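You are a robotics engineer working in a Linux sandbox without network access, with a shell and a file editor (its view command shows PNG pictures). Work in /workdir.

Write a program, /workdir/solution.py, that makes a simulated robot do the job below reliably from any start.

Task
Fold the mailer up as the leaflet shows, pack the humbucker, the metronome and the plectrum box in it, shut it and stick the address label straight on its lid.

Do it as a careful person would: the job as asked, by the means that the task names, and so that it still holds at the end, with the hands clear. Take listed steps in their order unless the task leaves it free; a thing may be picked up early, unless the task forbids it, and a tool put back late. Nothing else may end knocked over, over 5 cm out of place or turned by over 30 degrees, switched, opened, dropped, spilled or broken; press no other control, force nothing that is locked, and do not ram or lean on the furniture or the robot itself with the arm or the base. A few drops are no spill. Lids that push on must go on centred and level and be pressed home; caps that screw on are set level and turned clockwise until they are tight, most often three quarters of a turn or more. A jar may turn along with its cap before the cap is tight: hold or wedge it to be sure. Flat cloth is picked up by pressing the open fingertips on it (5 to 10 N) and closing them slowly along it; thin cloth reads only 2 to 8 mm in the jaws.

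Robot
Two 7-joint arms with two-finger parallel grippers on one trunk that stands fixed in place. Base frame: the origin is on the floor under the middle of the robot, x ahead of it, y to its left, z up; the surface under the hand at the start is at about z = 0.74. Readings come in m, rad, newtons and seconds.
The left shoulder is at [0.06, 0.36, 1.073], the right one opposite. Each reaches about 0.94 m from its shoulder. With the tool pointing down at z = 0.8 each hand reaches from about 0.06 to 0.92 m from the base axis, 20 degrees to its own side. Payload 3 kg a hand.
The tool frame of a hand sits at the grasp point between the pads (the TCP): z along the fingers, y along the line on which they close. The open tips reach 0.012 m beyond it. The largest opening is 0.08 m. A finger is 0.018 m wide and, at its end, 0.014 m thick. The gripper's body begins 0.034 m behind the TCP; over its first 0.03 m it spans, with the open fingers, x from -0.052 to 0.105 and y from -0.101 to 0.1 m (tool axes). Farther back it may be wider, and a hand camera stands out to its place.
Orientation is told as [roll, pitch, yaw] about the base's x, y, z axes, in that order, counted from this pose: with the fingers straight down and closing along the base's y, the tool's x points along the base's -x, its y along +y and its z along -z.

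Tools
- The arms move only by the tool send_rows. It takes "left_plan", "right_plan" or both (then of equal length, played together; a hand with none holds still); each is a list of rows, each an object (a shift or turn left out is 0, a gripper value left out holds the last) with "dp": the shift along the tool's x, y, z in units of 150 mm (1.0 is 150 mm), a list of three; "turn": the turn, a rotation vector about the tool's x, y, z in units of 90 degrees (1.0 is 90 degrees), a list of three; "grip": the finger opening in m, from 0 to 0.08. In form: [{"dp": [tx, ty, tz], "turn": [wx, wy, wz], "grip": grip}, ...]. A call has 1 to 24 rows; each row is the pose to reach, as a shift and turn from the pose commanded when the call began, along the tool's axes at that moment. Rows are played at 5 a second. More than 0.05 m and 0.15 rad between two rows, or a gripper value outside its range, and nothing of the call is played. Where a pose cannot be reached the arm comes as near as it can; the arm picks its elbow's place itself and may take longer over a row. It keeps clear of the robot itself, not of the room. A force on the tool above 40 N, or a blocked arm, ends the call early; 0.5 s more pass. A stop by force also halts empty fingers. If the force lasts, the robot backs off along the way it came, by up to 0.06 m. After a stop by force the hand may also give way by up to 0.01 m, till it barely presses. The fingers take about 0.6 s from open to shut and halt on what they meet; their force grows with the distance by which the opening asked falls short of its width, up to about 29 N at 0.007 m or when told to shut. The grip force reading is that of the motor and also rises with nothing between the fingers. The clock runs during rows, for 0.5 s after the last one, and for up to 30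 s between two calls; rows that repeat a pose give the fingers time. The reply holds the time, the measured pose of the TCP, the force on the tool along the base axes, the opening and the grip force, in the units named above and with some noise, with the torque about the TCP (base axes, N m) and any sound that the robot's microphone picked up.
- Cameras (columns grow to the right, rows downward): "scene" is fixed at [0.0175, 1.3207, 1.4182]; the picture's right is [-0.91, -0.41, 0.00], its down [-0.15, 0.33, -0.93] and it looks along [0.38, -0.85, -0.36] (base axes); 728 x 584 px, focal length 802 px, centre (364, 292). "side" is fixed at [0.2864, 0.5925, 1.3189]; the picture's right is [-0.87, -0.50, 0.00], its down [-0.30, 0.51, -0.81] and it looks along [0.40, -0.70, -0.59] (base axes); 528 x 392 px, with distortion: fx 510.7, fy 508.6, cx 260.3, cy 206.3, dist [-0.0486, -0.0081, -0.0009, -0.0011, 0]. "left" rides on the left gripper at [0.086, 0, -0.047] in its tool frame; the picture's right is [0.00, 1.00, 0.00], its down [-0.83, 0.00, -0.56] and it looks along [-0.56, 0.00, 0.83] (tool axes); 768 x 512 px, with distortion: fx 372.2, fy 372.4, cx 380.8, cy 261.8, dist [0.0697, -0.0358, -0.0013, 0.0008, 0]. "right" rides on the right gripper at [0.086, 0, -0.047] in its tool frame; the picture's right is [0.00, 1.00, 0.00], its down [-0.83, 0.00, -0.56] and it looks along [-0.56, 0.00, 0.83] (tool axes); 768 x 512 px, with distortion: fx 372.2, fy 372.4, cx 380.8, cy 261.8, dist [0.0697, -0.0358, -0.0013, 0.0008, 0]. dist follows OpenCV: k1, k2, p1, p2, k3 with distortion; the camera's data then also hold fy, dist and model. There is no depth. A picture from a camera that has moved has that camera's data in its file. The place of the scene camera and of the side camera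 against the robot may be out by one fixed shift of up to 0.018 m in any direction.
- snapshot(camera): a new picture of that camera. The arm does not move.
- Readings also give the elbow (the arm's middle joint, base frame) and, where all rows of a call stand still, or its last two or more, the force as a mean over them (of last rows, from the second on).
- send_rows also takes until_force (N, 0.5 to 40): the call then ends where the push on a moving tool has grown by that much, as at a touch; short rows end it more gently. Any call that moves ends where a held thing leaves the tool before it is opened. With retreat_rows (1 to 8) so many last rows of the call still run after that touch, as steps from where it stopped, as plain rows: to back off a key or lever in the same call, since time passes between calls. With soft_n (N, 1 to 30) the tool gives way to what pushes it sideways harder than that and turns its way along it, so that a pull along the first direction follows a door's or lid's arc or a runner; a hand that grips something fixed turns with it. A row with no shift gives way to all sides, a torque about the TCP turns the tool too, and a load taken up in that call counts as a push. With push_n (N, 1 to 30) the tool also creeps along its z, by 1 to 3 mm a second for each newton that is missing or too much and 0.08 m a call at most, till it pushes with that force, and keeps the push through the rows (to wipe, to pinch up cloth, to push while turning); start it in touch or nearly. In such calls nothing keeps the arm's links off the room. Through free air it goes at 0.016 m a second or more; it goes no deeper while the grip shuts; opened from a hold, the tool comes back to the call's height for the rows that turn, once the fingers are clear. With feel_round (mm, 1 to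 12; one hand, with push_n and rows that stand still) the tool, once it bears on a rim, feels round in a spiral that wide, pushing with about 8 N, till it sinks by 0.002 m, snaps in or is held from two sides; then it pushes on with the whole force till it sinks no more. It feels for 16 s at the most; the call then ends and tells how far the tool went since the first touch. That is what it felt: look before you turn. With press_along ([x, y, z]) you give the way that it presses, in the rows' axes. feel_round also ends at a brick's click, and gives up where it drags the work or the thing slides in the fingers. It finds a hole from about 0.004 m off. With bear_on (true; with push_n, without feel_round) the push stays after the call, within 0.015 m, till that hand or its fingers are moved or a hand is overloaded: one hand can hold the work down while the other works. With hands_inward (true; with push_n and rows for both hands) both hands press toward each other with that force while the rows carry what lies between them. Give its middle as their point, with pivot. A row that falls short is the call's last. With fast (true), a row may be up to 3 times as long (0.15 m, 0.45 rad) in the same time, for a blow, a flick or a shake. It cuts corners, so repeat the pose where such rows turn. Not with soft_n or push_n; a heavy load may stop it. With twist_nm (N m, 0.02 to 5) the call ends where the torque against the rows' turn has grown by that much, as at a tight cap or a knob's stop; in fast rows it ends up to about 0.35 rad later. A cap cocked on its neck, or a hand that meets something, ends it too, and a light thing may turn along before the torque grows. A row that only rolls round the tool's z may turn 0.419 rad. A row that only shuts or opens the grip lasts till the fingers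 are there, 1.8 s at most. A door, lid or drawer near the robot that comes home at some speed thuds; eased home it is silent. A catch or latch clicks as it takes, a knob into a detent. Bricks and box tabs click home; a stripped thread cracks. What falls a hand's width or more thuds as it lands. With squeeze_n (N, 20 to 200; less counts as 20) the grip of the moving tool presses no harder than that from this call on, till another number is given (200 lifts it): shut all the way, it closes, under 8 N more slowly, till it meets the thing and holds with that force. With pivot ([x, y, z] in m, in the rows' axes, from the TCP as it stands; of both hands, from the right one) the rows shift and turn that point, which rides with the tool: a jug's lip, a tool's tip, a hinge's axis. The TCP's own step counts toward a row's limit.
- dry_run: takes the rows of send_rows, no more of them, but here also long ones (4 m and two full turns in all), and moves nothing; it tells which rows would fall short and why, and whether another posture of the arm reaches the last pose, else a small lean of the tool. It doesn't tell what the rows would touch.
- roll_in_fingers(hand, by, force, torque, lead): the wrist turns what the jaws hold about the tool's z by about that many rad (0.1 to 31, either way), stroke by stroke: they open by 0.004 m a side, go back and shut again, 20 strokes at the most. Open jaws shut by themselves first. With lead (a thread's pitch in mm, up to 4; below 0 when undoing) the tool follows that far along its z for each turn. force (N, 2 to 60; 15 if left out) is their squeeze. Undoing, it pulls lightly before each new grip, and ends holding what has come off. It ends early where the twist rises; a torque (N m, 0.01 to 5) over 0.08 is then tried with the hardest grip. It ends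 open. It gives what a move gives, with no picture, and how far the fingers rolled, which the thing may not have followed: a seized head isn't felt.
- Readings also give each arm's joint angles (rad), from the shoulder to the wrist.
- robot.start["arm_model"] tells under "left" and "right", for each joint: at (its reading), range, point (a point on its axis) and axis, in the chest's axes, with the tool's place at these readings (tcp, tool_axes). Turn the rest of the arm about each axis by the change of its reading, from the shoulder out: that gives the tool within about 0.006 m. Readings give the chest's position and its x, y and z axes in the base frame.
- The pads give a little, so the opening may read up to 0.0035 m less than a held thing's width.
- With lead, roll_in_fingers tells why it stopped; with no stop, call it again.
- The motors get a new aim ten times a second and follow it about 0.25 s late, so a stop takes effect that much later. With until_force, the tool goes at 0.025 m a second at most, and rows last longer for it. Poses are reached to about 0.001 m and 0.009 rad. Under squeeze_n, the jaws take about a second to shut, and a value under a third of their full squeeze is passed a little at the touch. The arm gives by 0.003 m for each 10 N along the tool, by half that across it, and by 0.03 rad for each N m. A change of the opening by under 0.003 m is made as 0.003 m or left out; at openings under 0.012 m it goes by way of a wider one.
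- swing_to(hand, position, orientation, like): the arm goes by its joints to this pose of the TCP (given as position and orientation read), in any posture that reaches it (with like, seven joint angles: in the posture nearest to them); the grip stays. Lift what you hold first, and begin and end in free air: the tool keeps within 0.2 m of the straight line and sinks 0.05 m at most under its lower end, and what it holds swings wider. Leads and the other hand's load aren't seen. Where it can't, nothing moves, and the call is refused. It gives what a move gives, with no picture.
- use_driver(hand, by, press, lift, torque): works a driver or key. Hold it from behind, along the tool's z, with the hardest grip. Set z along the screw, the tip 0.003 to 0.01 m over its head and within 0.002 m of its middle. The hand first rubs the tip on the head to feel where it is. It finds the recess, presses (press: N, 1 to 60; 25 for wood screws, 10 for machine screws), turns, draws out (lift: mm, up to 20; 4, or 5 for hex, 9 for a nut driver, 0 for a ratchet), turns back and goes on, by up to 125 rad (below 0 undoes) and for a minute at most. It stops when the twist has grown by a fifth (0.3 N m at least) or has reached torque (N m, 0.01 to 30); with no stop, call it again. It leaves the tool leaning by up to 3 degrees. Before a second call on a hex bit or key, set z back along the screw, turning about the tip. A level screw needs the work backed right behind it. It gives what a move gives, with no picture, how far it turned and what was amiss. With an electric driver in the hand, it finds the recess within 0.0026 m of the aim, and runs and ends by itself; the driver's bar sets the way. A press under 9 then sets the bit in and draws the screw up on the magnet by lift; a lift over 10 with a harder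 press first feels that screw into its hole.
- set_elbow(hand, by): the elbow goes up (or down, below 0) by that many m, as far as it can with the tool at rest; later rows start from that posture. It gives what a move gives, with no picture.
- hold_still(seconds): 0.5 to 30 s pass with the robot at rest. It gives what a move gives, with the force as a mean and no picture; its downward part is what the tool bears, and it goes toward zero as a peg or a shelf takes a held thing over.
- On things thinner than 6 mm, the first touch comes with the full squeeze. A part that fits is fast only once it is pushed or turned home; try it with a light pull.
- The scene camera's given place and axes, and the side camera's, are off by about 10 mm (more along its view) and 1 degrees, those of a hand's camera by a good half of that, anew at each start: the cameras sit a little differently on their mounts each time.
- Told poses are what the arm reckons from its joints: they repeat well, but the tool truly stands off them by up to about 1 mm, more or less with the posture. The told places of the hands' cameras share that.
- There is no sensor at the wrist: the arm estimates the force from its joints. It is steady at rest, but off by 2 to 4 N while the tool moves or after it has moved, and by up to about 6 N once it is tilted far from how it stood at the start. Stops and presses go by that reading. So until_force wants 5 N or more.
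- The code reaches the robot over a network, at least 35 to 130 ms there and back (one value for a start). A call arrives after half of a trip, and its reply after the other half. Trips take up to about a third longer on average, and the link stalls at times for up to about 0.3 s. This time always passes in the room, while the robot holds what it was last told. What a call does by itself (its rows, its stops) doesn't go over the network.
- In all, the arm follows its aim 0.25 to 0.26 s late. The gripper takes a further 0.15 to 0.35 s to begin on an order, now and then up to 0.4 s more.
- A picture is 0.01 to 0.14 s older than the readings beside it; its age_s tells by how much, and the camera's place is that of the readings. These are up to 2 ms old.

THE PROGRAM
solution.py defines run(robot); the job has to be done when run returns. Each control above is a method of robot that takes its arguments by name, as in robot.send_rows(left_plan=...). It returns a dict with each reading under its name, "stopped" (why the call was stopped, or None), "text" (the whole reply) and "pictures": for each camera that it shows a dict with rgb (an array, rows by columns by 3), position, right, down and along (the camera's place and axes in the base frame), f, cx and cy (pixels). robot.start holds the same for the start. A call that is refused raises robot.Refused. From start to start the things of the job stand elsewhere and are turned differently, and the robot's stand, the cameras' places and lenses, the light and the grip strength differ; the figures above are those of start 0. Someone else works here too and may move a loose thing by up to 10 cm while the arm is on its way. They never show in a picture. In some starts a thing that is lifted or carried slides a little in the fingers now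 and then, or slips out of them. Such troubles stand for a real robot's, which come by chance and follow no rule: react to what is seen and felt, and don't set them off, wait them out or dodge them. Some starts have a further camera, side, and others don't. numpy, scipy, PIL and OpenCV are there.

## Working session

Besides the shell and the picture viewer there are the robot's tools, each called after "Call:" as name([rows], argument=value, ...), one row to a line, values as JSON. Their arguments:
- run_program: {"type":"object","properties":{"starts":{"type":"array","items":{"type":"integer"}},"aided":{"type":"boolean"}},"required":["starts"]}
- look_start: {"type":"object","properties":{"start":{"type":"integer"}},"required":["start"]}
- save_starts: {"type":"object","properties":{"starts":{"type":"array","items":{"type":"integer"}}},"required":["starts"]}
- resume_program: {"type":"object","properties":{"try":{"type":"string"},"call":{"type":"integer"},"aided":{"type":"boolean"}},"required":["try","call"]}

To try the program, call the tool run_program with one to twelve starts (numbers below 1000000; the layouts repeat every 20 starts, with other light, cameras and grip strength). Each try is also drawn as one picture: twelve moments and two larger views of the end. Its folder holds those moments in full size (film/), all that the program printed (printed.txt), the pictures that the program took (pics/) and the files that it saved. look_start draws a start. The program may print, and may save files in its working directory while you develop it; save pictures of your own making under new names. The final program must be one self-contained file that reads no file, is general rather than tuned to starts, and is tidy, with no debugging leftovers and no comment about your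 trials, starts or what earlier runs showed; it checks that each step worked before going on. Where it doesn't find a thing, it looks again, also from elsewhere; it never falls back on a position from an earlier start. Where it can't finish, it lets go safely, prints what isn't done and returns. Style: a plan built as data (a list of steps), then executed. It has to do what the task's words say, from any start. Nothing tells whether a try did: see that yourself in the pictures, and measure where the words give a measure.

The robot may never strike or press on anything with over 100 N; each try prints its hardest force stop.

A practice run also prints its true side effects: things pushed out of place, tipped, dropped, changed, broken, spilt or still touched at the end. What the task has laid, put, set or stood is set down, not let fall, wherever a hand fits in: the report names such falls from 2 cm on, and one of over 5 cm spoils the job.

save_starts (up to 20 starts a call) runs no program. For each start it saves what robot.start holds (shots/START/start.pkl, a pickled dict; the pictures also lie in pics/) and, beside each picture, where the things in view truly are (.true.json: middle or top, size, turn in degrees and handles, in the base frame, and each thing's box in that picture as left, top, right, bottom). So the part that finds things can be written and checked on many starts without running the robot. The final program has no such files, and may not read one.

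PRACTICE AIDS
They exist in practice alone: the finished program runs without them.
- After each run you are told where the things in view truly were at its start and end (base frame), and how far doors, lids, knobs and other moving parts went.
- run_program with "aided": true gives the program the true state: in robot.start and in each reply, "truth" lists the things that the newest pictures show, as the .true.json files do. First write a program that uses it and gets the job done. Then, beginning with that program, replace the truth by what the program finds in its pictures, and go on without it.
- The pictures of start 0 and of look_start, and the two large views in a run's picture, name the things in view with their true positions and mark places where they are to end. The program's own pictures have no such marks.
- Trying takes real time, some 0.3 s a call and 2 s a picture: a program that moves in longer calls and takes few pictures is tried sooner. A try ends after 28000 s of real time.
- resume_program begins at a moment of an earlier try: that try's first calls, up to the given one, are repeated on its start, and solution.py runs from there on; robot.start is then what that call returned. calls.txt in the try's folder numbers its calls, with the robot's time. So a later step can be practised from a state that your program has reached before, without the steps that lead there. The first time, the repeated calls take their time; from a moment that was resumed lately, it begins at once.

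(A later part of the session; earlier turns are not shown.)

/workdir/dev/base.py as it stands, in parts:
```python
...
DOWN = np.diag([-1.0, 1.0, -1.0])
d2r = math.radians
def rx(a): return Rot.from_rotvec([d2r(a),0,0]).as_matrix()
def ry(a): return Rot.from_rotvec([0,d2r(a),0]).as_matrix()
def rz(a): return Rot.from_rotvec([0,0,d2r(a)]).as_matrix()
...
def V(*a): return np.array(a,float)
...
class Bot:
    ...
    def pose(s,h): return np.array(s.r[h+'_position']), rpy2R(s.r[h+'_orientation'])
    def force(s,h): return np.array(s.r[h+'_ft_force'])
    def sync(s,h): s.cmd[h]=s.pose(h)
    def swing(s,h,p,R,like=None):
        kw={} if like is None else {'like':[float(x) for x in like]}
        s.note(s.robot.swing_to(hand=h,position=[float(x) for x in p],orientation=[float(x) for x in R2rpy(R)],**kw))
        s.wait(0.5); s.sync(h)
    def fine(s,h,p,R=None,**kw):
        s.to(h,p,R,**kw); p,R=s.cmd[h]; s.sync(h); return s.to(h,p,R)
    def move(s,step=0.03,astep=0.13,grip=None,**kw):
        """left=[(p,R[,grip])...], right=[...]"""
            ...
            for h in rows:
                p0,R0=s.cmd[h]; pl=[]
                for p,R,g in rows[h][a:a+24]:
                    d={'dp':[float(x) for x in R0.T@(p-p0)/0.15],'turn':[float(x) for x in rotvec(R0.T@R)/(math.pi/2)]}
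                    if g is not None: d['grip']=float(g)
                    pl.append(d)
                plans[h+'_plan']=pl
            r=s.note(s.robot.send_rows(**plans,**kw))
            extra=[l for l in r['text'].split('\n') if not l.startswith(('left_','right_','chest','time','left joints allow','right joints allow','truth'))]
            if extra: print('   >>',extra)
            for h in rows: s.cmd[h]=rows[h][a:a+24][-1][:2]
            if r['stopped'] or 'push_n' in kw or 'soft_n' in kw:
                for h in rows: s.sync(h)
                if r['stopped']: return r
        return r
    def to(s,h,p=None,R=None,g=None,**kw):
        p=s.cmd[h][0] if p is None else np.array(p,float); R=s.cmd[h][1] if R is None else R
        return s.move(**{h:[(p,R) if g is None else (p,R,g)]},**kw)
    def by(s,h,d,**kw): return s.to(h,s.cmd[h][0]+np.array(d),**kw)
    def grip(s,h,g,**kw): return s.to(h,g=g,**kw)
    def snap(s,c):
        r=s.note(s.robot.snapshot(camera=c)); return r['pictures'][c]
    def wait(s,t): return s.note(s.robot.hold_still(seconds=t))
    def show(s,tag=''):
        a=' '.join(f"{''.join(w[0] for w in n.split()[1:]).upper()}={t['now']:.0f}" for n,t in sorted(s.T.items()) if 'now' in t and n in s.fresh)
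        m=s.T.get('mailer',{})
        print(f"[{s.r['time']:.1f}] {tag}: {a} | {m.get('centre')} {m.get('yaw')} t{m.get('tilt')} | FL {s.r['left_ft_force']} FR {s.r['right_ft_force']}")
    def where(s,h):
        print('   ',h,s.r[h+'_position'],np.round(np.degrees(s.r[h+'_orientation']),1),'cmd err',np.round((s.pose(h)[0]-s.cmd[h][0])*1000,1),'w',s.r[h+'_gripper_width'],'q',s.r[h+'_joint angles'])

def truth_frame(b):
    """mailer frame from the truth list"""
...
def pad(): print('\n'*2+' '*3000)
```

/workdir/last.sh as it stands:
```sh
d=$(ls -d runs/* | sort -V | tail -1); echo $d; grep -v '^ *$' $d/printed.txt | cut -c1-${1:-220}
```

```bash
cd /workdir; python3 - <<'E'
s=open('dev/base.py').read()
s=s.replace("'right joints allow','truth'))","'right joints allow','truth','stops so far')) and 'as much as was asked' not in l")
s=s.replace("""        a=' '.join(f"{''.join(w[0] for w in n.split()[1:]).upper()}={t['now']:.0f}" for n,t in sorted(s.T.items()) if 'now' in t and n in s.fresh)""",
"""        a=' '.join(f"{''.join(w[0] for w in n.split()[1:]).upper()}={t['now']:.0f}" for n,t in sorted(s.T.items()) if 'now' in t and n in s.fresh and abs(t['now'])>=1.5)""")
open('dev/base.py','w').write(s)
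E
cat > dev/e4.py <<'E'
def run(robot):
    b=Bot(robot)
    O=V(0.521,-0.018,0.74); M=rz(-91.45)
    W=lambda u,v,z: O+M@V(u,v,z)/1000
    b.swing('left',[0.50,0.35,1.0],DOWN)
    Rr=rz(-1.45)@DOWN
    b.to('right',W(30,0,120),Rr,g=0.08)
    b.fine('right',W(30,0,25))
    b.to('right',W(30,0,0),until_force=6); b.where('right')
    b.to('right',push_n=25,bear_on=True); b.wait(1); b.where('right'); b.show('press')
    # left side wall by its edge, finger sides
    Rl=rz(-91.45)@DOWN
    b.to('left',W(-230,0,120),Rl,g=0.04); b.snap('left')
    b.fine('left',W(-230,0,22));
    b.to('left',W(-230,0,0),until_force=5); b.where('left')
    z0=(b.pose('left')[0][2]-0.74)*1000
    b.fine('left',W(-225,0,z0+0.7)); b.where('left')
    b.to('left',W(-205,0,z0+0.7),until_force=6); b.where('left'); b.show('edge')
    u0=(M.T@(b.pose('left')[0]-O))[0]*1000; print(u0)
    for a in [0,3,6,10,15,20,30,40]:
        r=111-2-a*0.1
        b.to('left',W(u0+111-r*math.cos(d2r(a)),0,z0+0.7+r*math.sin(d2r(a))),step=0.003); b.show(f'a {a}')
    b.snap('side')
    b.by('left',[0,0.06,0]);b.show('off')
    b.to('left',[0.50,0.35,1.0],DOWN)
    # tuck flap by its edge
    O,M=truth_frame(b)
    b.to('left',W(-60,270,200),M@rz(90)@DOWN);
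    b.to('left',W(-60,270,100)); b.snap('left')
    b.fine('left',W(-60,270,z0+0.7)); b.where('left')
    pad()
E
cat dev/base.py dev/e4.py > solution.py
```

```text
(no output)
```

```bash
cd /workdir; python3 - <<'E'
s=open('dev/e4.py').read()
i=s.index("    # tuck flap")
s=s[:i]+"""    # front wall by its edge, finger sides
    O,M=truth_frame(b)
    b.by('right',[0,0,0.03])
    Rr=M@rz(90)@ry(30)@DOWN
    b.fine('right',W(40,-15,30),Rr)
    b.to('right',W(40,-15,0),until_force=6)
    b.to('right',push_n=30,bear_on=True); b.wait(1); b.show('press')
    Rl=M@rz(90)@DOWN
    b.to('left',W(-80,-130,100),Rl,g=0.0); b.snap('left')
    b.fine('left',W(-80,-120,z0+0.7)); 
    b.to('left',W(-80,-100,z0+0.7),until_force=6); b.where('left'); b.show('edge')
    v0=(M.T@(b.pose('left')[0]-O))[1]*1000; print(v0)
    for a in [0,3,6,10,15,20,30,40,50,60]:
        r=53-3-a*0.08
        b.to('left',W(-80,v0+53-r*math.cos(d2r(a)),z0+0.7+r*math.sin(d2r(a))),step=0.003); b.show(f'a {a}')
    b.snap('side')
    pad()
"""
open('dev/e4.py','w').write(s)
E
cat dev/base.py dev/e4.py > solution.py
```

```text
(no output)
```

Call:
run_program(starts=[1], aided=true)

```text
start 1: the program ran to its end; ended at 57 s after 49 calls; force stops 1, the hardest at 40 N; side effects: po mailer is still touched; picture: runs/007_start1/film.png
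truly, at the start (base frame, m): mailer middle [0.521, -0.018, 0.741], turned -91.0 degrees; humbucker middle [0.586, 0.333, 0.75], turned 125.0 degrees; mailer inside top [0.525, -0.018, 0.743], turned -91.0 degrees; metronome middle [0.635, 0.217, 0.749], turned 26.0 degrees; plectrum box middle [0.737, 0.342, 0.749], turned 141.0 degrees; address label middle [0.647, -0.33, 0.816], turned -109.0 degrees; power lead middle [0.575, 0.472, 0.742]; power plug middle [0.687, 0.451, 0.745], turned 90.0 degrees; power plug middle [0.687, 0.493, 0.745], turned 90.0 degrees; patch lead middle [0.573, 0.558, 0.743]; patch plug middle [0.694, 0.537, 0.746], turned 90.0 degrees; mailer right back ear middle [0.594, -0.137, 0.741], turned to 0.0 degrees (shut 90.0, open 0.0); mailer right wall top middle [0.517, -0.172, 0.741], turned to 0.0 degrees (shut 90.0, open 0.0); mailer right inner wall middle [0.516, -0.201, 0.741], turned to 0.0 degrees (shut 90.0, open 0.0); mailer right lid wing middle [0.673, -0.128, 0.741], turned to 0.0 degrees (shut 90.0, open 0.0); patch plug middle [0.694, 0.579, 0.746], turned 90.0 degrees
truly, at the end (base frame, m): mailer middle [0.522, -0.029, 0.741], turned -92.0 degrees; humbucker middle [0.586, 0.333, 0.75], turned 125.0 degrees; mailer inside top [0.526, -0.029, 0.743], turned -92.0 degrees; metronome middle [0.635, 0.217, 0.749], turned 26.0 degrees; plectrum box middle [0.737, 0.342, 0.749], turned 141.0 degrees; address label middle [0.647, -0.33, 0.816], turned -109.0 degrees; mailer left front ear middle [0.449, 0.09, 0.742], turned to 0.1 degrees (shut 90.0, open 0.0); mailer front wall middle [0.444, -0.027, 0.742], turned to 1.3 degrees (shut 90.0, open 0.0); mailer right outer wall middle [0.519, -0.154, 0.741], turned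 to 0.1 degrees (shut 90.0, open 0.0); mailer right front ear middle [0.442, -0.144, 0.742], turned to 0.1 degrees (shut 90.0, open 0.0); mailer back wall middle [0.6, -0.031, 0.741], turned to 0.0 degrees (shut 90.0, open 0.0); mailer left outer wall middle [0.526, 0.096, 0.741], turned to 0.0 degrees (shut 90.0, open 0.0); mailer right wall top middle [0.518, -0.184, 0.742], turned to -0.0 degrees (shut 90.0, open 0.0); mailer right back ear middle [0.596, -0.148, 0.742], turned to 0.0 degrees (shut 90.0, open 0.0); mailer left wall top middle [0.526, 0.126, 0.742], turned to 0.0 degrees (shut 90.0, open 0.0); mailer left inner wall middle [0.527, 0.155, 0.742], turned to -0.0 degrees (shut 90.0, open 0.0)
truly, parts that move: mailer right back ear turns from 90 (shut) to 0 (open) degrees: 0 at the start, 0 to 0 on the way, 0 at the end; mailer right wall top turns from 90 (shut) to 0 (open) degrees: 0 at the start, 0 to 0 on the way, -0 at the end; mailer right inner wall turns from 90 (shut) to 0 (open) degrees: 0 at the start, 0 to 0 on the way, -0 at the end; mailer right lid wing turns from 90 (shut) to 0 (open) degrees: 0 at the start, 0 to 0 on the way, 0 at the end; mailer left inner wall turns from 90 (shut) to 0 (open) degrees: 0 at the start, 0 to 0 on the way, -0 at the end; mailer right outer wall turns from 90 (shut) to 0 (open) degrees: -0 at the start, -0 to 0.1 on the way, 0.1 at the end; mailer left wall top turns from 90 (shut) to 0 (open) degrees: 0 at the start, 0 to 0 on the way, 0 at the end; mailer front wall turns from 90 (shut) to 0 (open) degrees: -0 at the start, -0 to 2.3 on the way, 1.3 at the end
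```

```bash
cd /workdir; ./last.sh
```

```text
runs/007_start1
    right [0.5207, -0.0487, 0.7551] [ 0.  -0.1 -1.7] cmd err [0. 0. 0.] w 0.08 q [0.469, 0.606, 0.108, 2.152, -0.166, 0.391, 0.742]
    right [0.5209, -0.0485, 0.7548] [ 0.  -0.2 -1.7] cmd err [ 0.1  0.1 -0.1] w 0.08 q [0.471, 0.609, 0.106, 2.15, -0.166, 0.389, 0.742]
[10.2] press:  | [0.521, -0.017, 0.741] -91.0 t0 | FL [0.9, 0.2, -0.1] FR [-8.1, -5.4, 24.0]
   >> ['stopped in row 1 (left hand): the force on the tool passed its limit at 40 N (the readings are from after the stop); the commanded pose is now the measured one']
    left [0.5256, 0.2122, 0.7524] [  0.    0.  -91.4] cmd err [0. 0. 0.] w 0.0399 q [0.19, 0.504, 0.089, 2.382, -0.168, 0.26, -1.164]
    left [0.5263, 0.2068, 0.7532] [ -0.1   0.  -91.3] cmd err [-0.4 -0.1  0.1] w 0.0399 q [0.197, 0.506, 0.091, 2.375, -0.168, 0.267, -1.155]
    left [0.5258, 0.193, 0.7538] [ -0.1   0.  -91.4] cmd err [0. 0. 0.] w 0.0399 q [0.223, 0.511, 0.094, 2.363, -0.168, 0.276, -1.127]
[19.6] edge:  | [0.522, -0.029, 0.742] -91.0 t0 | FL [-1.8, 0.6, 0.6] FR [-0.2, -0.1, -0.2]
-211.0538972237033
[20.3] a 0:  | [0.522, -0.029, 0.741] -91.0 t0 | FL [-1.5, 1.3, 0.0] FR [-0.1, 0.1, -0.2]
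[21.2] a 3:  | [0.522, -0.029, 0.741] -91.0 t0 | FL [0.1, 1.0, 0.2] FR [-0.1, 0.1, -0.2]
[22.1] a 6:  | [0.522, -0.029, 0.741] -91.0 t0 | FL [1.2, 1.1, 0.4] FR [0.0, 0.0, -0.3]
[23.3] a 10:  | [0.522, -0.029, 0.741] -91.0 t0 | FL [0.3, 1.8, -0.4] FR [-0.2, 0.2, -0.3]
[24.6] a 15:  | [0.522, -0.029, 0.741] -91.0 t0 | FL [-0.4, 1.4, 0.2] FR [0.0, 0.1, -0.1]
[26.1] a 20:  | [0.522, -0.029, 0.742] -91.0 t0 | FL [-0.1, -0.4, 0.2] FR [-0.2, 0.2, -0.2]
[28.0] a 30:  | [0.522, -0.029, 0.741] -91.0 t0 | FL [-0.5, 1.9, 1.1] FR [-0.1, 0.4, -0.3]
[30.0] a 40:  | [0.522, -0.029, 0.741] -91.0 t0 | FL [-1.9, 0.0, 1.0] FR [0.0, 0.2, -0.3]
[31.0] off:  | [0.522, -0.029, 0.741] -91.0 t0 | FL [1.2, 1.2, 1.6] FR [0.9, 0.5, -0.2]
[40.7] press:  | [0.522, -0.029, 0.741] -91.0 t0 | FL [0.2, 0.1, 0.6] FR [5.3, -3.8, 29.5]
    left [0.4097, 0.0531, 0.7526] [ 0.2 -0.4 -1.1] cmd err [0. 0. 0.] w 0.0 q [0.487, 0.482, 0.168, 2.449, -0.374, 0.229, 0.981]
[46.8] edge:  | [0.522, -0.029, 0.741] -92.0 t0 | FL [0.8, 1.5, -0.6] FR [4.9, -3.9, 32.0]
-113.93740778896694
[47.8] a 0:  | [0.522, -0.029, 0.741] -92.0 t0 | FL [-3.1, 1.4, -1.7] FR [5.1, -4.1, 32.4]
[48.5] a 3: FW=2 | [0.522, -0.029, 0.741] -92.0 t0 | FL [-2.1, 1.6, -1.4] FR [5.1, -3.7, 32.1]
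[49.2] a 6:  | [0.522, -0.029, 0.741] -92.0 t0 | FL [0.9, 0.7, 0.7] FR [4.6, -4.0, 32.7]
[50.2] a 10:  | [0.522, -0.029, 0.741] -92.0 t0 | FL [0.4, 0.4, 0.9] FR [4.5, -3.8, 33.0]
[51.1] a 15:  | [0.522, -0.029, 0.741] -92.0 t0 | FL [0.3, 1.8, 0.2] FR [4.6, -3.8, 32.5]
[52.0] a 20:  | [0.522, -0.029, 0.741] -92.0 t0 | FL [1.1, 1.5, 0.3] FR [4.4, -4.0, 32.6]
[53.2] a 30:  | [0.522, -0.029, 0.741] -92.0 t0 | FL [0.7, 1.8, 1.0] FR [4.1, -4.3, 33.0]
[54.3] a 40:  | [0.522, -0.029, 0.741] -92.0 t0 | FL [-0.8, 1.3, 2.1] FR [4.2, -4.1, 33.0]
[55.5] a 50:  | [0.522, -0.029, 0.741] -92.0 t0 | FL [-1.0, 2.0, 0.2] FR [4.4, -3.9, 32.7]
[56.6] a 60:  | [0.522, -0.029, 0.741] -92.0 t0 | FL [-2.6, 0.9, 0.0] FR [4.4, -3.8, 32.7]
```

```bash
cd /workdir; cat > dev/e4.py <<'E'
def run(robot):
    b=Bot(robot)
    O=V(0.521,-0.018,0.74); M=rz(-91.45)
    W=lambda u,v,z: O+M@V(u,v,z)/1000
    L=lambda h: np.round(M.T@(b.pose(h)[0]-O)*1000,1)
    b.swing('left',[0.50,0.35,1.0],DOWN)
    Rr=rz(-1.45)@DOWN
    b.to('right',W(50,0,120),Rr,g=0.08)
    b.fine('right',W(50,0,20))
    b.to('right',W(50,0,10),until_force=6,step=0.001); print(L('right'))
    b.to('right',push_n=25,bear_on=True); b.wait(1); b.show('press'); print(L('right'))
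    # left side wall by its edge, pad
    Rl=M@rz(90)@rx(-2.5)@DOWN
    def tip(p,R,side,g=0.08): return p-R@V(0,side*g/2,0.012)
    b.to('left',W(-180,28,120),Rl,g=0.08); b.snap('left')
    b.fine('left',tip(W(-216,28,5),Rl,1));
    b.to('left',tip(W(-216,28,-4),Rl,1),until_force=5,step=0.001); 
    t=(b.pose('left')[0]+Rl@V(0,0.04,0.012)-O)@M*1000; print('tip',t)
    z0=t[2]+0.3
    b.fine('left',tip(W(-216,28,z0),Rl,1))
    for u in [-211,-209,-207,-205]:
        b.to('left',tip(W(u,28,z0),Rl,1),step=0.001); b.show(f'u {u}'); print(L('left'),L('right'))
    for a in [1,2,3,6,10,15,20,30]:
        r=111-4-a*0.1
        b.to('left',tip(W(-98-r*math.cos(d2r(a)),28,z0+r*math.sin(d2r(a))),Rl,1),step=0.003); b.show(f'a {a}'); print(L('left'),L('right'))
    b.snap('side')
    b.by('left',[0,0.03,0]);b.show('off')
    b.by('left',[0,0,0.1]); b.to('left',[0.50,0.35,1.0],DOWN)
    b.by('right',[0,0,0.1]); O,M=truth_frame(b)
    # front wall, one hand
    R0=M@rz(180)@DOWN
    print(M.T@R0)
    # tool +y points to -v: +y finger is the outer one
    def pose(a,g,z=0):
        R=M@rx(-a)@rz(180)@DOWN
        return tip(W(40,-28,z),R,-1,g),R,g
    b.to('right',*pose(-1.5,0.08,50)); b.snap('right')
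    b.fine('right',*pose(-1.5,0.08,8)[:2])
    b.to('right',*pose(-1.5,0.08,-3)[:2],until_force=6,step=0.001)
    t=(b.pose('right')[0]+b.pose('right')[1]@V(0,-0.04,0.012)-O)@M*1000; print('tip',t)
    z=t[2]-4
    b.to('right',*pose(-1.5,0.08,z),step=0.001); b.show('pressed')
    b.to('right',*pose(-1.5,0.072,z),step=0.001); b.show('closed'); print(b.r['right_gripper_width'],b.r['right_gripper_force'])
    for a in [2,5,10,15,20,25,30]:
        b.to('right',*pose(a,0.072-0.00025*a,z-7*math.sin(d2r(a))*0),step=0.002); b.show(f'roll {a}'); print(b.r['right_gripper_width'],b.r['right_gripper_force'])
    b.snap('side')
    pad()
E
cat dev/base.py dev/e4.py > solution.py
```

```text
(no output)
```

Call:
run_program(starts=[1], aided=true)

```text
start 1: the program ran to its end; ended at 54 s after 47 calls; force stops 1, the hardest at 40 N; side effects: po mailer is still touched; picture: runs/008_start1/film.png
truly, at the start (base frame, m): mailer middle [0.521, -0.018, 0.741], turned -91.0 degrees; humbucker middle [0.586, 0.333, 0.75], turned 125.0 degrees; mailer inside top [0.525, -0.018, 0.743], turned -91.0 degrees; metronome middle [0.635, 0.217, 0.749], turned 26.0 degrees; plectrum box middle [0.737, 0.342, 0.749], turned 141.0 degrees; address label middle [0.647, -0.33, 0.816], turned -109.0 degrees; power lead middle [0.575, 0.472, 0.742]; power plug middle [0.687, 0.451, 0.745], turned 90.0 degrees; power plug middle [0.687, 0.493, 0.745], turned 90.0 degrees; patch lead middle [0.573, 0.558, 0.743]; patch plug middle [0.694, 0.537, 0.746], turned 90.0 degrees; mailer right back ear middle [0.594, -0.137, 0.741], turned to 0.0 degrees (shut 90.0, open 0.0); mailer right wall top middle [0.517, -0.172, 0.741], turned to 0.0 degrees (shut 90.0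, open 0.0); mailer right inner wall middle [0.516, -0.201, 0.741], turned to 0.0 degrees (shut 90.0, open 0.0); mailer right lid wing middle [0.673, -0.128, 0.741], turned to 0.0 degrees (shut 90.0, open 0.0); patch plug middle [0.694, 0.579, 0.746], turned 90.0 degrees
truly, at the end (base frame, m): mailer middle [0.526, -0.016, 0.741], turned -91.0 degrees; humbucker middle [0.586, 0.333, 0.75], turned 125.0 degrees; mailer inside top [0.53, -0.016, 0.743], turned -91.0 degrees; metronome middle [0.635, 0.217, 0.749], turned 26.0 degrees; plectrum box middle [0.737, 0.342, 0.749], turned 141.0 degrees; address label middle [0.647, -0.33, 0.816], turned -109.0 degrees; mailer front wall middle [0.449, -0.014, 0.742], turned to 1.3 degrees (shut 90.0, open 0.0); mailer right front ear middle [0.447, -0.132, 0.742], turned to 0.1 degrees (shut 90.0, open 0.0); mailer right outer wall middle [0.523, -0.141, 0.742], turned to 0.5 degrees (shut 90.0, open 0.0); mailer right wall top middle [0.523, -0.171, 0.742], turned to -0.0 degrees (shut 90.0, open 0.0); mailer back wall middle [0.605, -0.018, 0.742], turned to 0.0 degrees (shut 90.0, open 0.0); mailer right back ear middle [0.6, -0.135, 0.742], turned to 0.0 degrees (shut 90.0, open 0.0); mailer right inner wall middle [0.522, -0.2, 0.742], turned to -0.0 degrees (shut 90.0, open 0.0); mailer left front ear middle [0.453, 0.103, 0.742], turned to 0.0 degrees (shut 90.0, open 0.0); mailer left outer wall middle [0.53, 0.109, 0.741], turned to 0.0 degrees (shut 90.0, open 0.0); mailer left wall top middle [0.53, 0.139, 0.742], turned to 3.4 degrees (shut 90.0, open 0.0)
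truly, parts that move: mailer right back ear turns from 90 (shut) to 0 (open) degrees: 0 at the start, 0 to 0 on the way, 0 at the end; mailer right wall top turns from 90 (shut) to 0 (open) degrees: 0 at the start, 0 to 0 on the way, -0 at the end; mailer right inner wall turns from 90 (shut) to 0 (open) degrees: 0 at the start, 0 to 0 on the way, -0 at the end; mailer right lid wing turns from 90 (shut) to 0 (open) degrees: 0 at the start, 0 to 0 on the way, 0 at the end; mailer left inner wall turns from 90 (shut) to 0 (open) degrees: 0 at the start, -1.6 to 14.8 on the way, -1.6 at the end; mailer right outer wall turns from 90 (shut) to 0 (open) degrees: -0 at the start, -0 to 0.8 on the way, 0.5 at the end; mailer left wall top turns from 90 (shut) to 0 (open) degrees: 0 at the start, 0 to 19.1 on the way, 3.4 at the end; mailer front wall turns from 90 (shut) to 0 (open) degrees: -0 at the start, -0 to 1.3 on the way, 1.3 at the end
```

```bash
cd /workdir; ./last.sh
```

```text
runs/008_start1
[50.3 -0.5 15.1]
[11.0] press:  | [0.521, -0.018, 0.741] -91.0 t0 | FL [-0.2, -0.7, 0.1] FR [-8.1, -4.8, 25.1]
[50.2 -0.4 14.7]
tip [-216.1944   27.6361    0.9666]
[20.3] u -211:  | [0.521, -0.017, 0.741] -91.0 t0 | FL [0.4, -0.6, 0.6] FR [-7.1, -4.3, 25.0]
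[-172.1   28.5   14.8] [49.9 -0.  14.7]
[21.2] u -209:  | [0.521, -0.017, 0.741] -91.0 t0 | FL [1.2, 1.3, 0.7] FR [-7.0, -4.5, 24.6]
[-170.7   27.6   15. ] [49.9 -0.  14.7]
[22.2] u -207:  | [0.521, -0.017, 0.741] -91.0 t0 | FL [1.8, 5.1, 1.0] FR [-6.8, -4.5, 24.6]
[-170.5   27.8   14.8] [49.9  0.1 14.8]
[23.1] u -205:  | [0.521, -0.017, 0.741] -91.0 t0 | FL [1.4, 9.9, 1.1] FR [-6.7, -4.6, 24.7]
[-170.3   28.1   14.5] [49.9  0.1 14.8]
[23.8] a 1:  | [0.522, -0.017, 0.741] -91.0 t0 | FL [1.4, 9.2, 0.5] FR [-6.3, -4.9, 24.3]
[-170.2   28.3   16.2] [49.9  0.2 14.8]
[24.6] a 2: LOW=2 | [0.522, -0.017, 0.741] -92.0 t0 | FL [0.6, 8.7, 0.2] FR [-6.5, -4.9, 24.4]
[-170.1   28.4   18.1] [50.   0.2 14.8]
[25.3] a 3: LOW=2 | [0.522, -0.017, 0.741] -92.0 t0 | FL [-0.2, 9.1, 0.3] FR [-5.9, -4.7, 24.6]
[-169.9   28.6   19.9] [50.   0.3 14.8]
[26.2] a 6: LIW=6 LWT=6 | [0.522, -0.017, 0.741] -92.0 t0 | FL [0.1, 9.6, 1.1] FR [-5.8, -4.7, 23.6]
[-169.1   28.7   25.4] [50.   0.3 14.8]
[27.4] a 10: LIW=10 LWT=10 | [0.522, -0.017, 0.741] -92.0 t0 | FL [1.1, 9.2, 1.4] FR [-5.9, -4.9, 24.4]
[-166.9   28.9   33.1] [50.1  0.4 14.8]
[28.7] a 15: LIW=13 LOW=2 LWT=14 | [0.522, -0.017, 0.741] -92.0 t0 | FL [1.1, 9.3, 2.2] FR [-5.9, -5.0, 24.5]
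[-163.8   29.1   42.4] [50.1  0.4 14.8]
[30.1] a 20: LIW=15 LOW=4 LWT=19 | [0.522, -0.018, 0.741] -92.0 t0 | FL [-0.5, 6.6, 2.5] FR [-5.8, -5.0, 24.7]
[-159.3   28.8   51.7] [50.1  0.4 14.8]
[32.0] a 30: LIW=-2 LWT=3 | [0.522, -0.017, 0.741] -92.0 t0 | FL [0.0, 1.6, -1.6] FR [-5.4, -4.6, 24.0]
[-149.2   28.    66.6] [50.1  0.5 14.8]
[32.9] off: LIW=-2 LWT=3 | [0.522, -0.017, 0.741] -92.0 t0 | FL [2.0, 2.6, -0.6] FR [-5.6, -3.9, 23.8]
[[ 1. -0.  0.]
 [-0. -1.  0.]
 [ 0.  0. -1.]]
   >> ['stopped in row 2 (right hand): the force on the tool passed its limit at 40 N (the readings are from after the stop); the commanded pose is now the measured one']
tip [ 40.2116 -27.8719   3.0231]
[46.5] pressed: LWT=3 | [0.522, -0.018, 0.741] -92.0 t0 | FL [-0.4, 0.5, 1.6] FR [-1.9, -2.1, 9.5]
[47.8] closed: LWT=3 | [0.526, -0.016, 0.741] -91.0 t0 | FL [-0.1, 0.6, 1.8] FR [-2.6, -0.1, 10.0]
0.0727 0.8
[48.8] roll 2: LWT=3 | [0.526, -0.016, 0.741] -91.0 t0 | FL [0.2, 0.7, 2.1] FR [-2.0, -0.9, 10.3]
0.072 0.0
[49.7] roll 5: LWT=3 | [0.526, -0.016, 0.741] -91.0 t0 | FL [0.4, 0.9, 2.0] FR [-1.4, -1.6, 11.5]
0.0718 0.0
[50.6] roll 10: LWT=3 | [0.526, -0.016, 0.741] -91.0 t0 | FL [0.0, 0.7, 2.1] FR [-1.6, -0.1, 11.0]
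0.0683 0.1
[51.6] roll 15: LWT=3 | [0.526, -0.016, 0.741] -91.0 t0 | FL [-0.2, 0.7, 1.8] FR [-3.0, -0.8, 12.6]
0.0672 0.1
[52.5] roll 20: LWT=3 | [0.526, -0.016, 0.741] -91.0 t0 | FL [0.4, 0.7, 1.4] FR [-3.6, -3.3, 16.2]
0.067 0.0
[53.4] roll 25: LWT=3 | [0.526, -0.016, 0.741] -91.0 t0 | FL [0.9, 0.9, 2.1] FR [-3.9, -2.3, 21.6]
0.0664 0.1
[54.4] roll 30: LWT=3 | [0.526, -0.016, 0.741] -91.0 t0 | FL [0.3, 0.6, 2.6] FR [-5.0, -3.0, 24.5]
0.0655 0.0
```

```bash
cd /workdir; python3 - <<'E'
s=open('dev/base.py').read()
s=s.replace("""    def grip(s,h""","""    def lift(s,h,dz=0.03):
        s.by(h,[0,0,dz]); s.wait(0.5); s.sync(h)
    def grip(s,h""")
open('dev/base.py','w').write(s)
E
cat > dev/e4.py <<'E'
def run(robot):
    b=Bot(robot)
    O=V(0.521,-0.018,0.74); M=rz(-91.45)
    W=lambda u,v,z: O+M@V(u,v,z)/1000
    L=lambda h: np.round(M.T@(b.pose(h)[0]-O)*1000,1)
    def tip(p,R,side,g=0.08): return p-R@V(0,side*g/2,0.012)
    b.swing('left',[0.50,0.35,1.0],DOWN)
    Rr=rz(-1.45)@DOWN
    b.to('right',W(0,40,120),Rr,g=0.08)
    b.fine('right',W(0,40,20))
    b.to('right',W(0,40,10),until_force=6,step=0.001); print(L('right'))
    b.by('right',[0,0,-0.003],step=0.001); b.show('press')
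    p0=b.cmd['right'][0]
    b.to('right',p0+V(0.04,0,0),step=0.004); b.show('drag x40')
    b.to('right',p0+V(0.04,-0.03,0),step=0.004); b.show('drag y-30')
    b.to('right',R=rz(-20)@Rr,astep=0.03); b.show('turn -20')
    b.to('right',R=Rr,astep=0.03); b.show('turn back')
    b.lift('right',0.05); b.snap('right'); O,M=truth_frame(b)
    # front wall, two hands
    Rr=M@rz(90)@ry(30)@DOWN
    b.fine('right',W(50,-15,24),Rr)
    b.to('right',W(50,-15,10),until_force=6,step=0.001)
    b.to('right',push_n=30,bear_on=True); b.wait(1); b.show('press')
    Rl=M@rx(2.5)@DOWN      # camera to the left, tool +y = +v, outer finger is -y
    b.to('left',tip(W(-75,-112,100),Rl,-1),Rl,g=0.08); b.snap('left')
    b.fine('left',tip(W(-75,-112,5),Rl,-1)); 
    b.fine('left',tip(W(-75,-112,1.2),Rl,-1)); 
    for v in [-104,-102,-100]:
        b.to('left',tip(W(-75,v,1.2),Rl,-1),step=0.001); b.show(f'v {v}'); print(L('left'))
    for a in [3,6,10,15,20,30,40,50,60,70,80,90]:
        r=53-4.5-min(a,50)*0.08
        b.to('left',tip(W(-75,-51.5-r*math.cos(d2r(a)),1.2+r*math.sin(d2r(a))),Rl,-1),step=0.002); b.show(f'a {a}')
    b.snap('side')
    b.by('left',[-0.04,0,0],step=0.004);b.show('off')
    b.lift('left',0.1); b.lift('right',0.1); O,M=truth_frame(b)
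    # over-fold, held by the right side wall
    Rr=M@rz(180)@DOWN
    b.to('right',W(185,0,100),Rr,g=0.065); b.fine('right',W(185,0,20))
    b.to('right',W(185,0,10),until_force=6,step=0.001)
    b.to('right',push_n=30,bear_on=True); b.wait(1); b.show('press')
    Rl=M@rz(90)@DOWN
    def tcp(ang,r=42):
        a=d2r(ang); v=-51.5-r*math.cos(a)-1.5*math.sin(a); z=1.5+r*math.sin(a)-1.5*math.cos(a)
        if ang<90: v=-51.5-53*math.cos(a)-1.5*math.sin(a); z=1.5+r*math.sin(a)
        return W(0,v,z)-Rl@V(-0.009,0,0.012)
    b.to('left',tcp(30)+V(0,0,0.1),Rl,g=0.04); b.fine('left',tcp(30)); b.snap('left')
    for top in [120,140,150,160,170,177]:
        b.move(left=[(tcp(a),Rl) for a in np.linspace(30,top,24)]); b.show(f'at {top}')
        if top==140: 
            b.move(left=[(tcp(a),Rl) for a in np.linspace(top,30,24)]); b.show('release')
            b.move(left=[(tcp(a),Rl) for a in np.linspace(30,top,24)]); b.wait(30); b.show(f'held {top}')
        b.move(left=[(tcp(a),Rl) for a in np.linspace(top,30,24)]); b.show('release')
    b.wait(30); b.show('wait')
    pad()
E
cat dev/base.py dev/e4.py > solution.py
```

```text
(no output)
```

Call:
run_program(starts=[1], aided=true)

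```text
start 1: the program ran to its end; ended at 213 s after 72 calls; force stops 1, the hardest at 40 N; side effects: po mailer right inner is still touched; picture: runs/009_start1/film.png
truly, at the start (base frame, m): mailer middle [0.521, -0.018, 0.741], turned -91.0 degrees; humbucker middle [0.586, 0.333, 0.75], turned 125.0 degrees; mailer inside top [0.525, -0.018, 0.743], turned -91.0 degrees; metronome middle [0.635, 0.217, 0.749], turned 26.0 degrees; plectrum box middle [0.737, 0.342, 0.749], turned 141.0 degrees; address label middle [0.647, -0.33, 0.816], turned -109.0 degrees; power lead middle [0.575, 0.472, 0.742]; power plug middle [0.687, 0.451, 0.745], turned 90.0 degrees; power plug middle [0.687, 0.493, 0.745], turned 90.0 degrees; patch lead middle [0.573, 0.558, 0.743]; patch plug middle [0.694, 0.537, 0.746], turned 90.0 degrees; mailer right back ear middle [0.594, -0.137, 0.741], turned to 0.0 degrees (shut 90.0, open 0.0); mailer right wall top middle [0.517, -0.172, 0.741], turned to 0.0 degrees (shut 90.0, open 0.0); mailer right inner wall middle [0.516, -0.201, 0.741], turned to 0.0 degrees (shut 90.0, open 0.0); mailer right lid wing middle [0.673, -0.128, 0.741], turned to 0.0 degrees (shut 90.0, open 0.0); patch plug middle [0.694, 0.579, 0.746], turned 90.0 degrees
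truly, at the end (base frame, m): mailer middle [0.542, -0.022, 0.742], turned -92.0 degrees; humbucker middle [0.586, 0.333, 0.75], turned 125.0 degrees; mailer inside top [0.546, -0.022, 0.743], turned -92.0 degrees; metronome middle [0.635, 0.217, 0.749], turned 26.0 degrees; plectrum box middle [0.737, 0.342, 0.749], turned 141.0 degrees; address label middle [0.647, -0.33, 0.816], turned -109.0 degrees; mailer right inner wall middle [0.535, -0.205, 0.741], turned to 0.6 degrees (shut 90.0, open 0.0); mailer right wall top middle [0.536, -0.176, 0.741], turned to -0.6 degrees (shut 90.0, open 0.0); mailer front wall middle [0.464, -0.019, 0.742], turned to 0.0 degrees (shut 90.0, open 0.0); mailer right outer wall middle [0.537, -0.147, 0.741], turned to -0.0 degrees (shut 90.0, open 0.0); mailer right back ear middle [0.614, -0.141, 0.742], turned to 0.1 degrees (shut 90.0, open 0.0); mailer right front ear middle [0.461, -0.136, 0.742], turned to 0.0 degrees (shut 90.0, open 0.0); mailer left front ear middle [0.469, 0.098, 0.742], turned to 0.0 degrees (shut 90.0, open 0.0); mailer left outer wall middle [0.546, 0.103, 0.742], turned to 0.0 degrees (shut 90.0, open 0.0); mailer right lid wing middle [0.693, -0.133, 0.742], turned to 0.1 degrees (shut 90.0, open 0.0); mailer back wall middle [0.62, -0.024, 0.742], turned to -0.0 degrees (shut 90.0, open 0.0)
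truly, parts that move: mailer right back ear turns from 90 (shut) to 0 (open) degrees: 0 at the start, 0 to 0.1 on the way, 0.1 at the end; mailer right wall top turns from 90 (shut) to 0 (open) degrees: 0 at the start, -0.6 to 0 on the way, -0.6 at the end; mailer right inner wall turns from 90 (shut) to 0 (open) degrees: 0 at the start, 0 to 0.6 on the way, 0.6 at the end; mailer right lid wing turns from 90 (shut) to 0 (open) degrees: 0 at the start, 0 to 0.1 on the way, 0.1 at the end; mailer left inner wall turns from 90 (shut) to 0 (open) degrees: 0 at the start, 0 to 0 on the way, -0 at the end; mailer right outer wall turns from 90 (shut) to 0 (open) degrees: -0 at the start, -0 to 0.1 on the way, -0 at the end; mailer left wall top turns from 90 (shut) to 0 (open) degrees: 0 at the start, 0 to 0 on the way, -0 at the end; mailer back wall turns from 90 (shut) to 0 (open) degrees: -0 at the start, -0 to -0 on the way, -0 at the end
```

```bash
cd /workdir; ./last.sh
```

```text
runs/009_start1
[ 0.  39.5 15. ]
[10.1] press:  | [0.521, -0.018, 0.741] -91.0 t0 | FL [0.2, 0.0, 0.2] FR [-2.8, -2.0, 7.1]
   >> ['stopped in row 10 (right hand): the force on the tool passed its limit at 40 N (the readings are from after the stop); the commanded pose is now the measured one']
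[12.6] drag x40:  | [0.54, -0.017, 0.742] -91.0 t0 | FL [-0.7, 0.7, 0.3] FR [-1.4, -0.2, 3.1]
[14.8] drag y-30:  | [0.542, -0.022, 0.742] -91.0 t0 | FL [-0.8, 0.6, 0.1] FR [-2.5, 1.6, 7.1]
[17.7] turn -20:  | [0.544, -0.02, 0.741] -94.0 t0 | FL [-0.7, 0.5, 0.3] FR [0.6, 0.2, 7.8]
[20.6] turn back:  | [0.543, -0.022, 0.742] -91.0 t0 | FL [-0.8, 0.3, 0.1] FR [0.0, -0.8, 8.5]
[29.7] press:  | [0.543, -0.022, 0.741] -91.0 t0 | FL [-0.4, 0.5, -0.1] FR [6.8, -1.9, 28.5]
[38.6] v -104:  | [0.542, -0.022, 0.741] -91.0 t0 | FL [-5.7, 2.4, 2.1] FR [5.8, -2.2, 30.8]
[-74.7 -65.4  14.5]
[39.5] v -102:  | [0.543, -0.022, 0.741] -91.0 t0 | FL [-10.3, 2.8, 1.9] FR [6.2, -2.0, 30.6]
[-74.8 -65.   14.4]
[40.5] v -100:  | [0.543, -0.022, 0.741] -92.0 t0 | FL [-12.8, 4.9, 3.3] FR [6.6, -2.1, 30.5]
[-75.  -64.3  14.2]
[41.4] a 3:  | [0.543, -0.022, 0.741] -92.0 t0 | FL [-10.1, 3.5, -0.6] FR [5.9, -2.0, 31.0]
[42.3] a 6: FW=4 | [0.543, -0.022, 0.741] -92.0 t0 | FL [-9.3, 3.2, -0.5] FR [6.1, -2.2, 30.6]
[43.3] a 10: FW=6 | [0.544, -0.022, 0.741] -92.0 t0 | FL [-10.5, 2.9, -1.1] FR [6.4, -1.8, 30.7]
[44.4] a 15: FW=10 | [0.544, -0.022, 0.741] -92.0 t0 | FL [-11.0, 5.0, -2.0] FR [6.3, -1.9, 30.9]
[45.5] a 20: FW=7 | [0.544, -0.022, 0.741] -92.0 t0 | FL [-5.0, 3.1, -1.9] FR [6.9, -1.0, 30.6]
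[47.1] a 30:  | [0.544, -0.022, 0.741] -92.0 t0 | FL [-0.2, 1.7, -0.2] FR [6.2, -1.7, 31.1]
   >> ['left hand out of reach, approached as far as the arm can: row 5 (row 5: the arm would meet the other arm; short by 0.003 m and 0.0 rad)']
[48.6] a 40:  | [0.544, -0.022, 0.741] -92.0 t0 | FL [0.2, 2.7, 0.8] FR [7.1, -1.6, 30.9]
   >> ['left hand out of reach, approached as far as the arm can: row 2 (row 2: the arm would meet the other arm; short by 0.004 m and 0.0 rad)']
[49.5] a 50:  | [0.544, -0.022, 0.741] -92.0 t0 | FL [0.0, 2.8, 1.0] FR [6.9, -1.5, 31.0]
   >> ['left hand out of reach, approached as far as the arm can: row 2 (row 2: the arm would meet the other arm; short by 0.004 m and 0.0 rad)']
[50.5] a 60:  | [0.544, -0.022, 0.741] -92.0 t0 | FL [-0.1, 2.9, 1.0] FR [6.8, -1.5, 31.0]
   >> ['left hand out of reach, approached as far as the arm can: row 2 (row 2: the arm would meet the other arm; short by 0.004 m and 0.0 rad)']
[51.4] a 70:  | [0.544, -0.022, 0.741] -92.0 t0 | FL [-0.3, 3.1, 1.1] FR [6.9, -1.5, 31.0]
   >> ['left hand out of reach, approached as far as the arm can: row 2 (row 2: the arm would meet the other arm; short by 0.004 m and 0.0 rad)']
[52.3] a 80:  | [0.544, -0.022, 0.741] -92.0 t0 | FL [-0.3, 3.0, 0.8] FR [6.8, -1.5, 30.9]
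   >> ['left hand out of reach, approached as far as the arm can: row 2 (row 2: the arm would meet the other arm; short by 0.004 m and 0.0 rad)']
[53.3] a 90:  | [0.544, -0.022, 0.741] -92.0 t0 | FL [-0.3, 2.8, 0.8] FR [6.7, -1.5, 30.9]
[55.9] off:  | [0.544, -0.022, 0.741] -92.0 t0 | FL [-0.4, 1.6, 1.0] FR [6.7, -1.7, 31.4]
[70.2] press:  | [0.54, -0.022, 0.742] -92.0 t0 | FL [0.0, 2.0, 0.4] FR [-7.8, -1.4, 29.3]
[81.4] at 120:  | [0.541, -0.022, 0.742] -92.0 t0 | FL [-1.7, 1.6, 1.1] FR [-7.8, -1.4, 29.3]
[86.7] release:  | [0.541, -0.022, 0.742] -92.0 t0 | FL [0.7, 1.6, 0.9] FR [-7.6, -0.9, 29.6]
[92.8] at 140:  | [0.541, -0.022, 0.742] -92.0 t0 | FL [-0.2, 2.2, -0.6] FR [-7.4, -1.3, 29.6]
[98.1] release:  | [0.541, -0.022, 0.742] -92.0 t0 | FL [1.4, 0.1, 1.0] FR [-7.1, -1.2, 30.1]
[134.0] held 140:  | [0.541, -0.022, 0.742] -92.0 t0 | FL [-0.4, -0.2, 0.7] FR [-6.2, -1.1, 29.1]
[139.3] release:  | [0.541, -0.022, 0.742] -92.0 t0 | FL [0.4, 2.7, 0.5] FR [-6.2, -1.1, 28.8]
[144.8] at 150:  | [0.541, -0.022, 0.742] -92.0 t0 | FL [-0.2, -0.1, 1.1] FR [-5.9, -1.1, 28.9]
[150.2] release:  | [0.541, -0.022, 0.742] -92.0 t0 | FL [-0.8, 0.8, 0.9] FR [-5.7, -0.8, 28.7]
[155.5] at 160:  | [0.541, -0.022, 0.742] -92.0 t0 | FL [-1.6, 1.5, -1.2] FR [-5.5, -0.8, 28.5]
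[160.8] release:  | [0.541, -0.022, 0.742] -92.0 t0 | FL [-0.8, 0.9, -0.6] FR [-6.0, -0.9, 29.7]
[166.2] at 170:  | [0.541, -0.022, 0.742] -92.0 t0 | FL [0.8, 1.0, 1.7] FR [-5.3, -0.8, 28.8]
[171.5] release:  | [0.541, -0.022, 0.742] -92.0 t0 | FL [-1.8, 1.1, 1.4] FR [-5.7, -0.8, 29.5]
[176.9] at 177:  | [0.541, -0.022, 0.742] -92.0 t0 | FL [-2.7, 0.2, 2.3] FR [-5.2, -0.9, 29.1]
[182.2] release:  | [0.541, -0.022, 0.742] -92.0 t0 | FL [0.0, 1.1, 1.7] FR [-4.4, -0.7, 27.9]
[212.7] wait:  | [0.542, -0.022, 0.742] -92.0 t0 | FL [-0.3, 1.0, 1.7] FR [-4.3, -0.6, 28.1]
```

```bash
cd /workdir; cat > dev/e5.py <<'E'
def run(robot):
    b=Bot(robot)
    O=V(0.521,-0.018,0.74); M=rz(-91.45)
    W=lambda u,v,z: O+M@V(u,v,z)/1000
    b.swing('left',[0.50,0.40,1.0],DOWN)
    b.snap('right')
    for name,Rr,g,dz in [('vert open',DOWN,0.08,3),('vert open',DOWN,0.08,7),('vert shut',DOWN,0.0,4),('pitch+25',ry(25)@DOWN,0.08,4),('pitch-12',ry(-12)@DOWN,0.08,4),('roll 15 shut',rx(15)@DOWN,0.0,4)]:
        O,M=truth_frame(b)
        off=Rr@V(0,0,0.012)
        b.to('right',W(0,0,40),Rr,g=g)
        b.fine('right',W(0,0,14)-off)
        f0=b.force('right')
        b.to('right',W(0,0,-2)-off,until_force=6,step=0.001)
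        b.by('right',[0,0,-dz/1000],step=0.001)
        c=np.array(b.T['mailer']['centre']); print(name,dz,'touch z',b.pose('right')[0][2],'F',b.force('right')-f0)
        for d in [(0,-0.02,0),(0,0.02,0),(-0.02,0,0),(0.02,0,0)]:
            p=b.pose('right')[0]
            b.by('right',d,step=0.002)
            c1=np.array(b.T['mailer']['centre']); print('   ',d,'hand',np.round((b.pose('right')[0]-p)*1000,1),'blank',(c1-c)*1000,b.T['mailer']['yaw'],'F',b.force('right')-f0); c=c1
        b.lift('right',0.04)
    pad()
E
cat dev/base.py dev/e5.py > solution.py
```

```text
(no output)
```

Call:
run_program(starts=[1], aided=true)

```text
start 1: the program ran to its end; ended at 118 s after 69 calls; force stops 4, the hardest at 40 N; side effects: none; picture: runs/010_start1/film.png
truly, at the start (base frame, m): mailer middle [0.521, -0.018, 0.741], turned -91.0 degrees; humbucker middle [0.586, 0.333, 0.75], turned 125.0 degrees; mailer inside top [0.525, -0.018, 0.743], turned -91.0 degrees; metronome middle [0.635, 0.217, 0.749], turned 26.0 degrees; plectrum box middle [0.737, 0.342, 0.749], turned 141.0 degrees; address label middle [0.647, -0.33, 0.816], turned -109.0 degrees; power lead middle [0.575, 0.472, 0.742]; power plug middle [0.687, 0.451, 0.745], turned 90.0 degrees; power plug middle [0.687, 0.493, 0.745], turned 90.0 degrees; patch lead middle [0.573, 0.558, 0.743]; patch plug middle [0.694, 0.537, 0.746], turned 90.0 degrees; mailer right back ear middle [0.594, -0.137, 0.741], turned to 0.0 degrees (shut 90.0, open 0.0); mailer right wall top middle [0.517, -0.172, 0.741], turned to 0.0 degrees (shut 90.0, open 0.0); mailer right inner wall middle [0.516, -0.201, 0.741], turned to 0.0 degrees (shut 90.0, open 0.0); mailer right lid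 wing middle [0.673, -0.128, 0.741], turned to 0.0 degrees (shut 90.0, open 0.0); patch plug middle [0.694, 0.579, 0.746], turned 90.0 degrees
truly, at the end (base frame, m): mailer middle [0.53, -0.019, 0.742], turned -90.0 degrees; humbucker middle [0.586, 0.333, 0.75], turned 125.0 degrees; mailer inside top [0.534, -0.019, 0.743], turned -90.0 degrees; metronome middle [0.635, 0.217, 0.749], turned 26.0 degrees; plectrum box middle [0.737, 0.342, 0.749], turned 141.0 degrees; address label middle [0.647, -0.33, 0.816], turned -109.0 degrees; mailer front wall middle [0.453, -0.019, 0.742], turned to 0.1 degrees (shut 90.0, open 0.0); mailer back wall middle [0.609, -0.019, 0.742], turned to 0.0 degrees (shut 90.0, open 0.0); mailer right outer wall middle [0.531, -0.144, 0.742], turned to 0.0 degrees (shut 90.0, open 0.0); mailer left outer wall middle [0.53, 0.106, 0.742], turned to 0.0 degrees (shut 90.0, open 0.0); mailer right front ear middle [0.454, -0.136, 0.742], turned to 0.0 degrees (shut 90.0, open 0.0); mailer right back ear middle [0.607, -0.136, 0.742], turned to 0.0 degrees (shut 90.0, open 0.0); mailer left front ear middle [0.454, 0.098, 0.742], turned to 0.0 degrees (shut 90.0, open 0.0); mailer left back ear middle [0.607, 0.099, 0.742], turned to 0.0 degrees (shut 90.0, open 0.0); mailer right wall top middle [0.531, -0.174, 0.742], turned to -0.0 degrees (shut 90.0, open 0.0); mailer lid middle [0.685, -0.019, 0.742], turned to -0.0 degrees (shut 90.0, open 0.0)
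truly, parts that move: mailer right back ear turns from 90 (shut) to 0 (open) degrees: 0 at the start, 0 to 0 on the way, 0 at the end; mailer right wall top turns from 90 (shut) to 0 (open) degrees: 0 at the start, 0 to 0 on the way, -0 at the end; mailer right inner wall turns from 90 (shut) to 0 (open) degrees: 0 at the start, 0 to 0 on the way, 0 at the end; mailer right lid wing turns from 90 (shut) to 0 (open) degrees: 0 at the start, 0 to 0 on the way, 0 at the end; mailer right outer wall turns from 90 (shut) to 0 (open) degrees: -0 at the start, -0 to 0.5 on the way, 0 at the end; mailer back wall turns from 90 (shut) to 0 (open) degrees: -0 at the start, -0 to -0 on the way, 0 at the end; mailer front wall turns from 90 (shut) to 0 (open) degrees: -0 at the start, -0 to 0.1 on the way, 0.1 at the end; mailer left outer wall turns from 90 (shut) to 0 (open) degrees: -0 at the start, -0 to 0.1 on the way, 0 at the end
```

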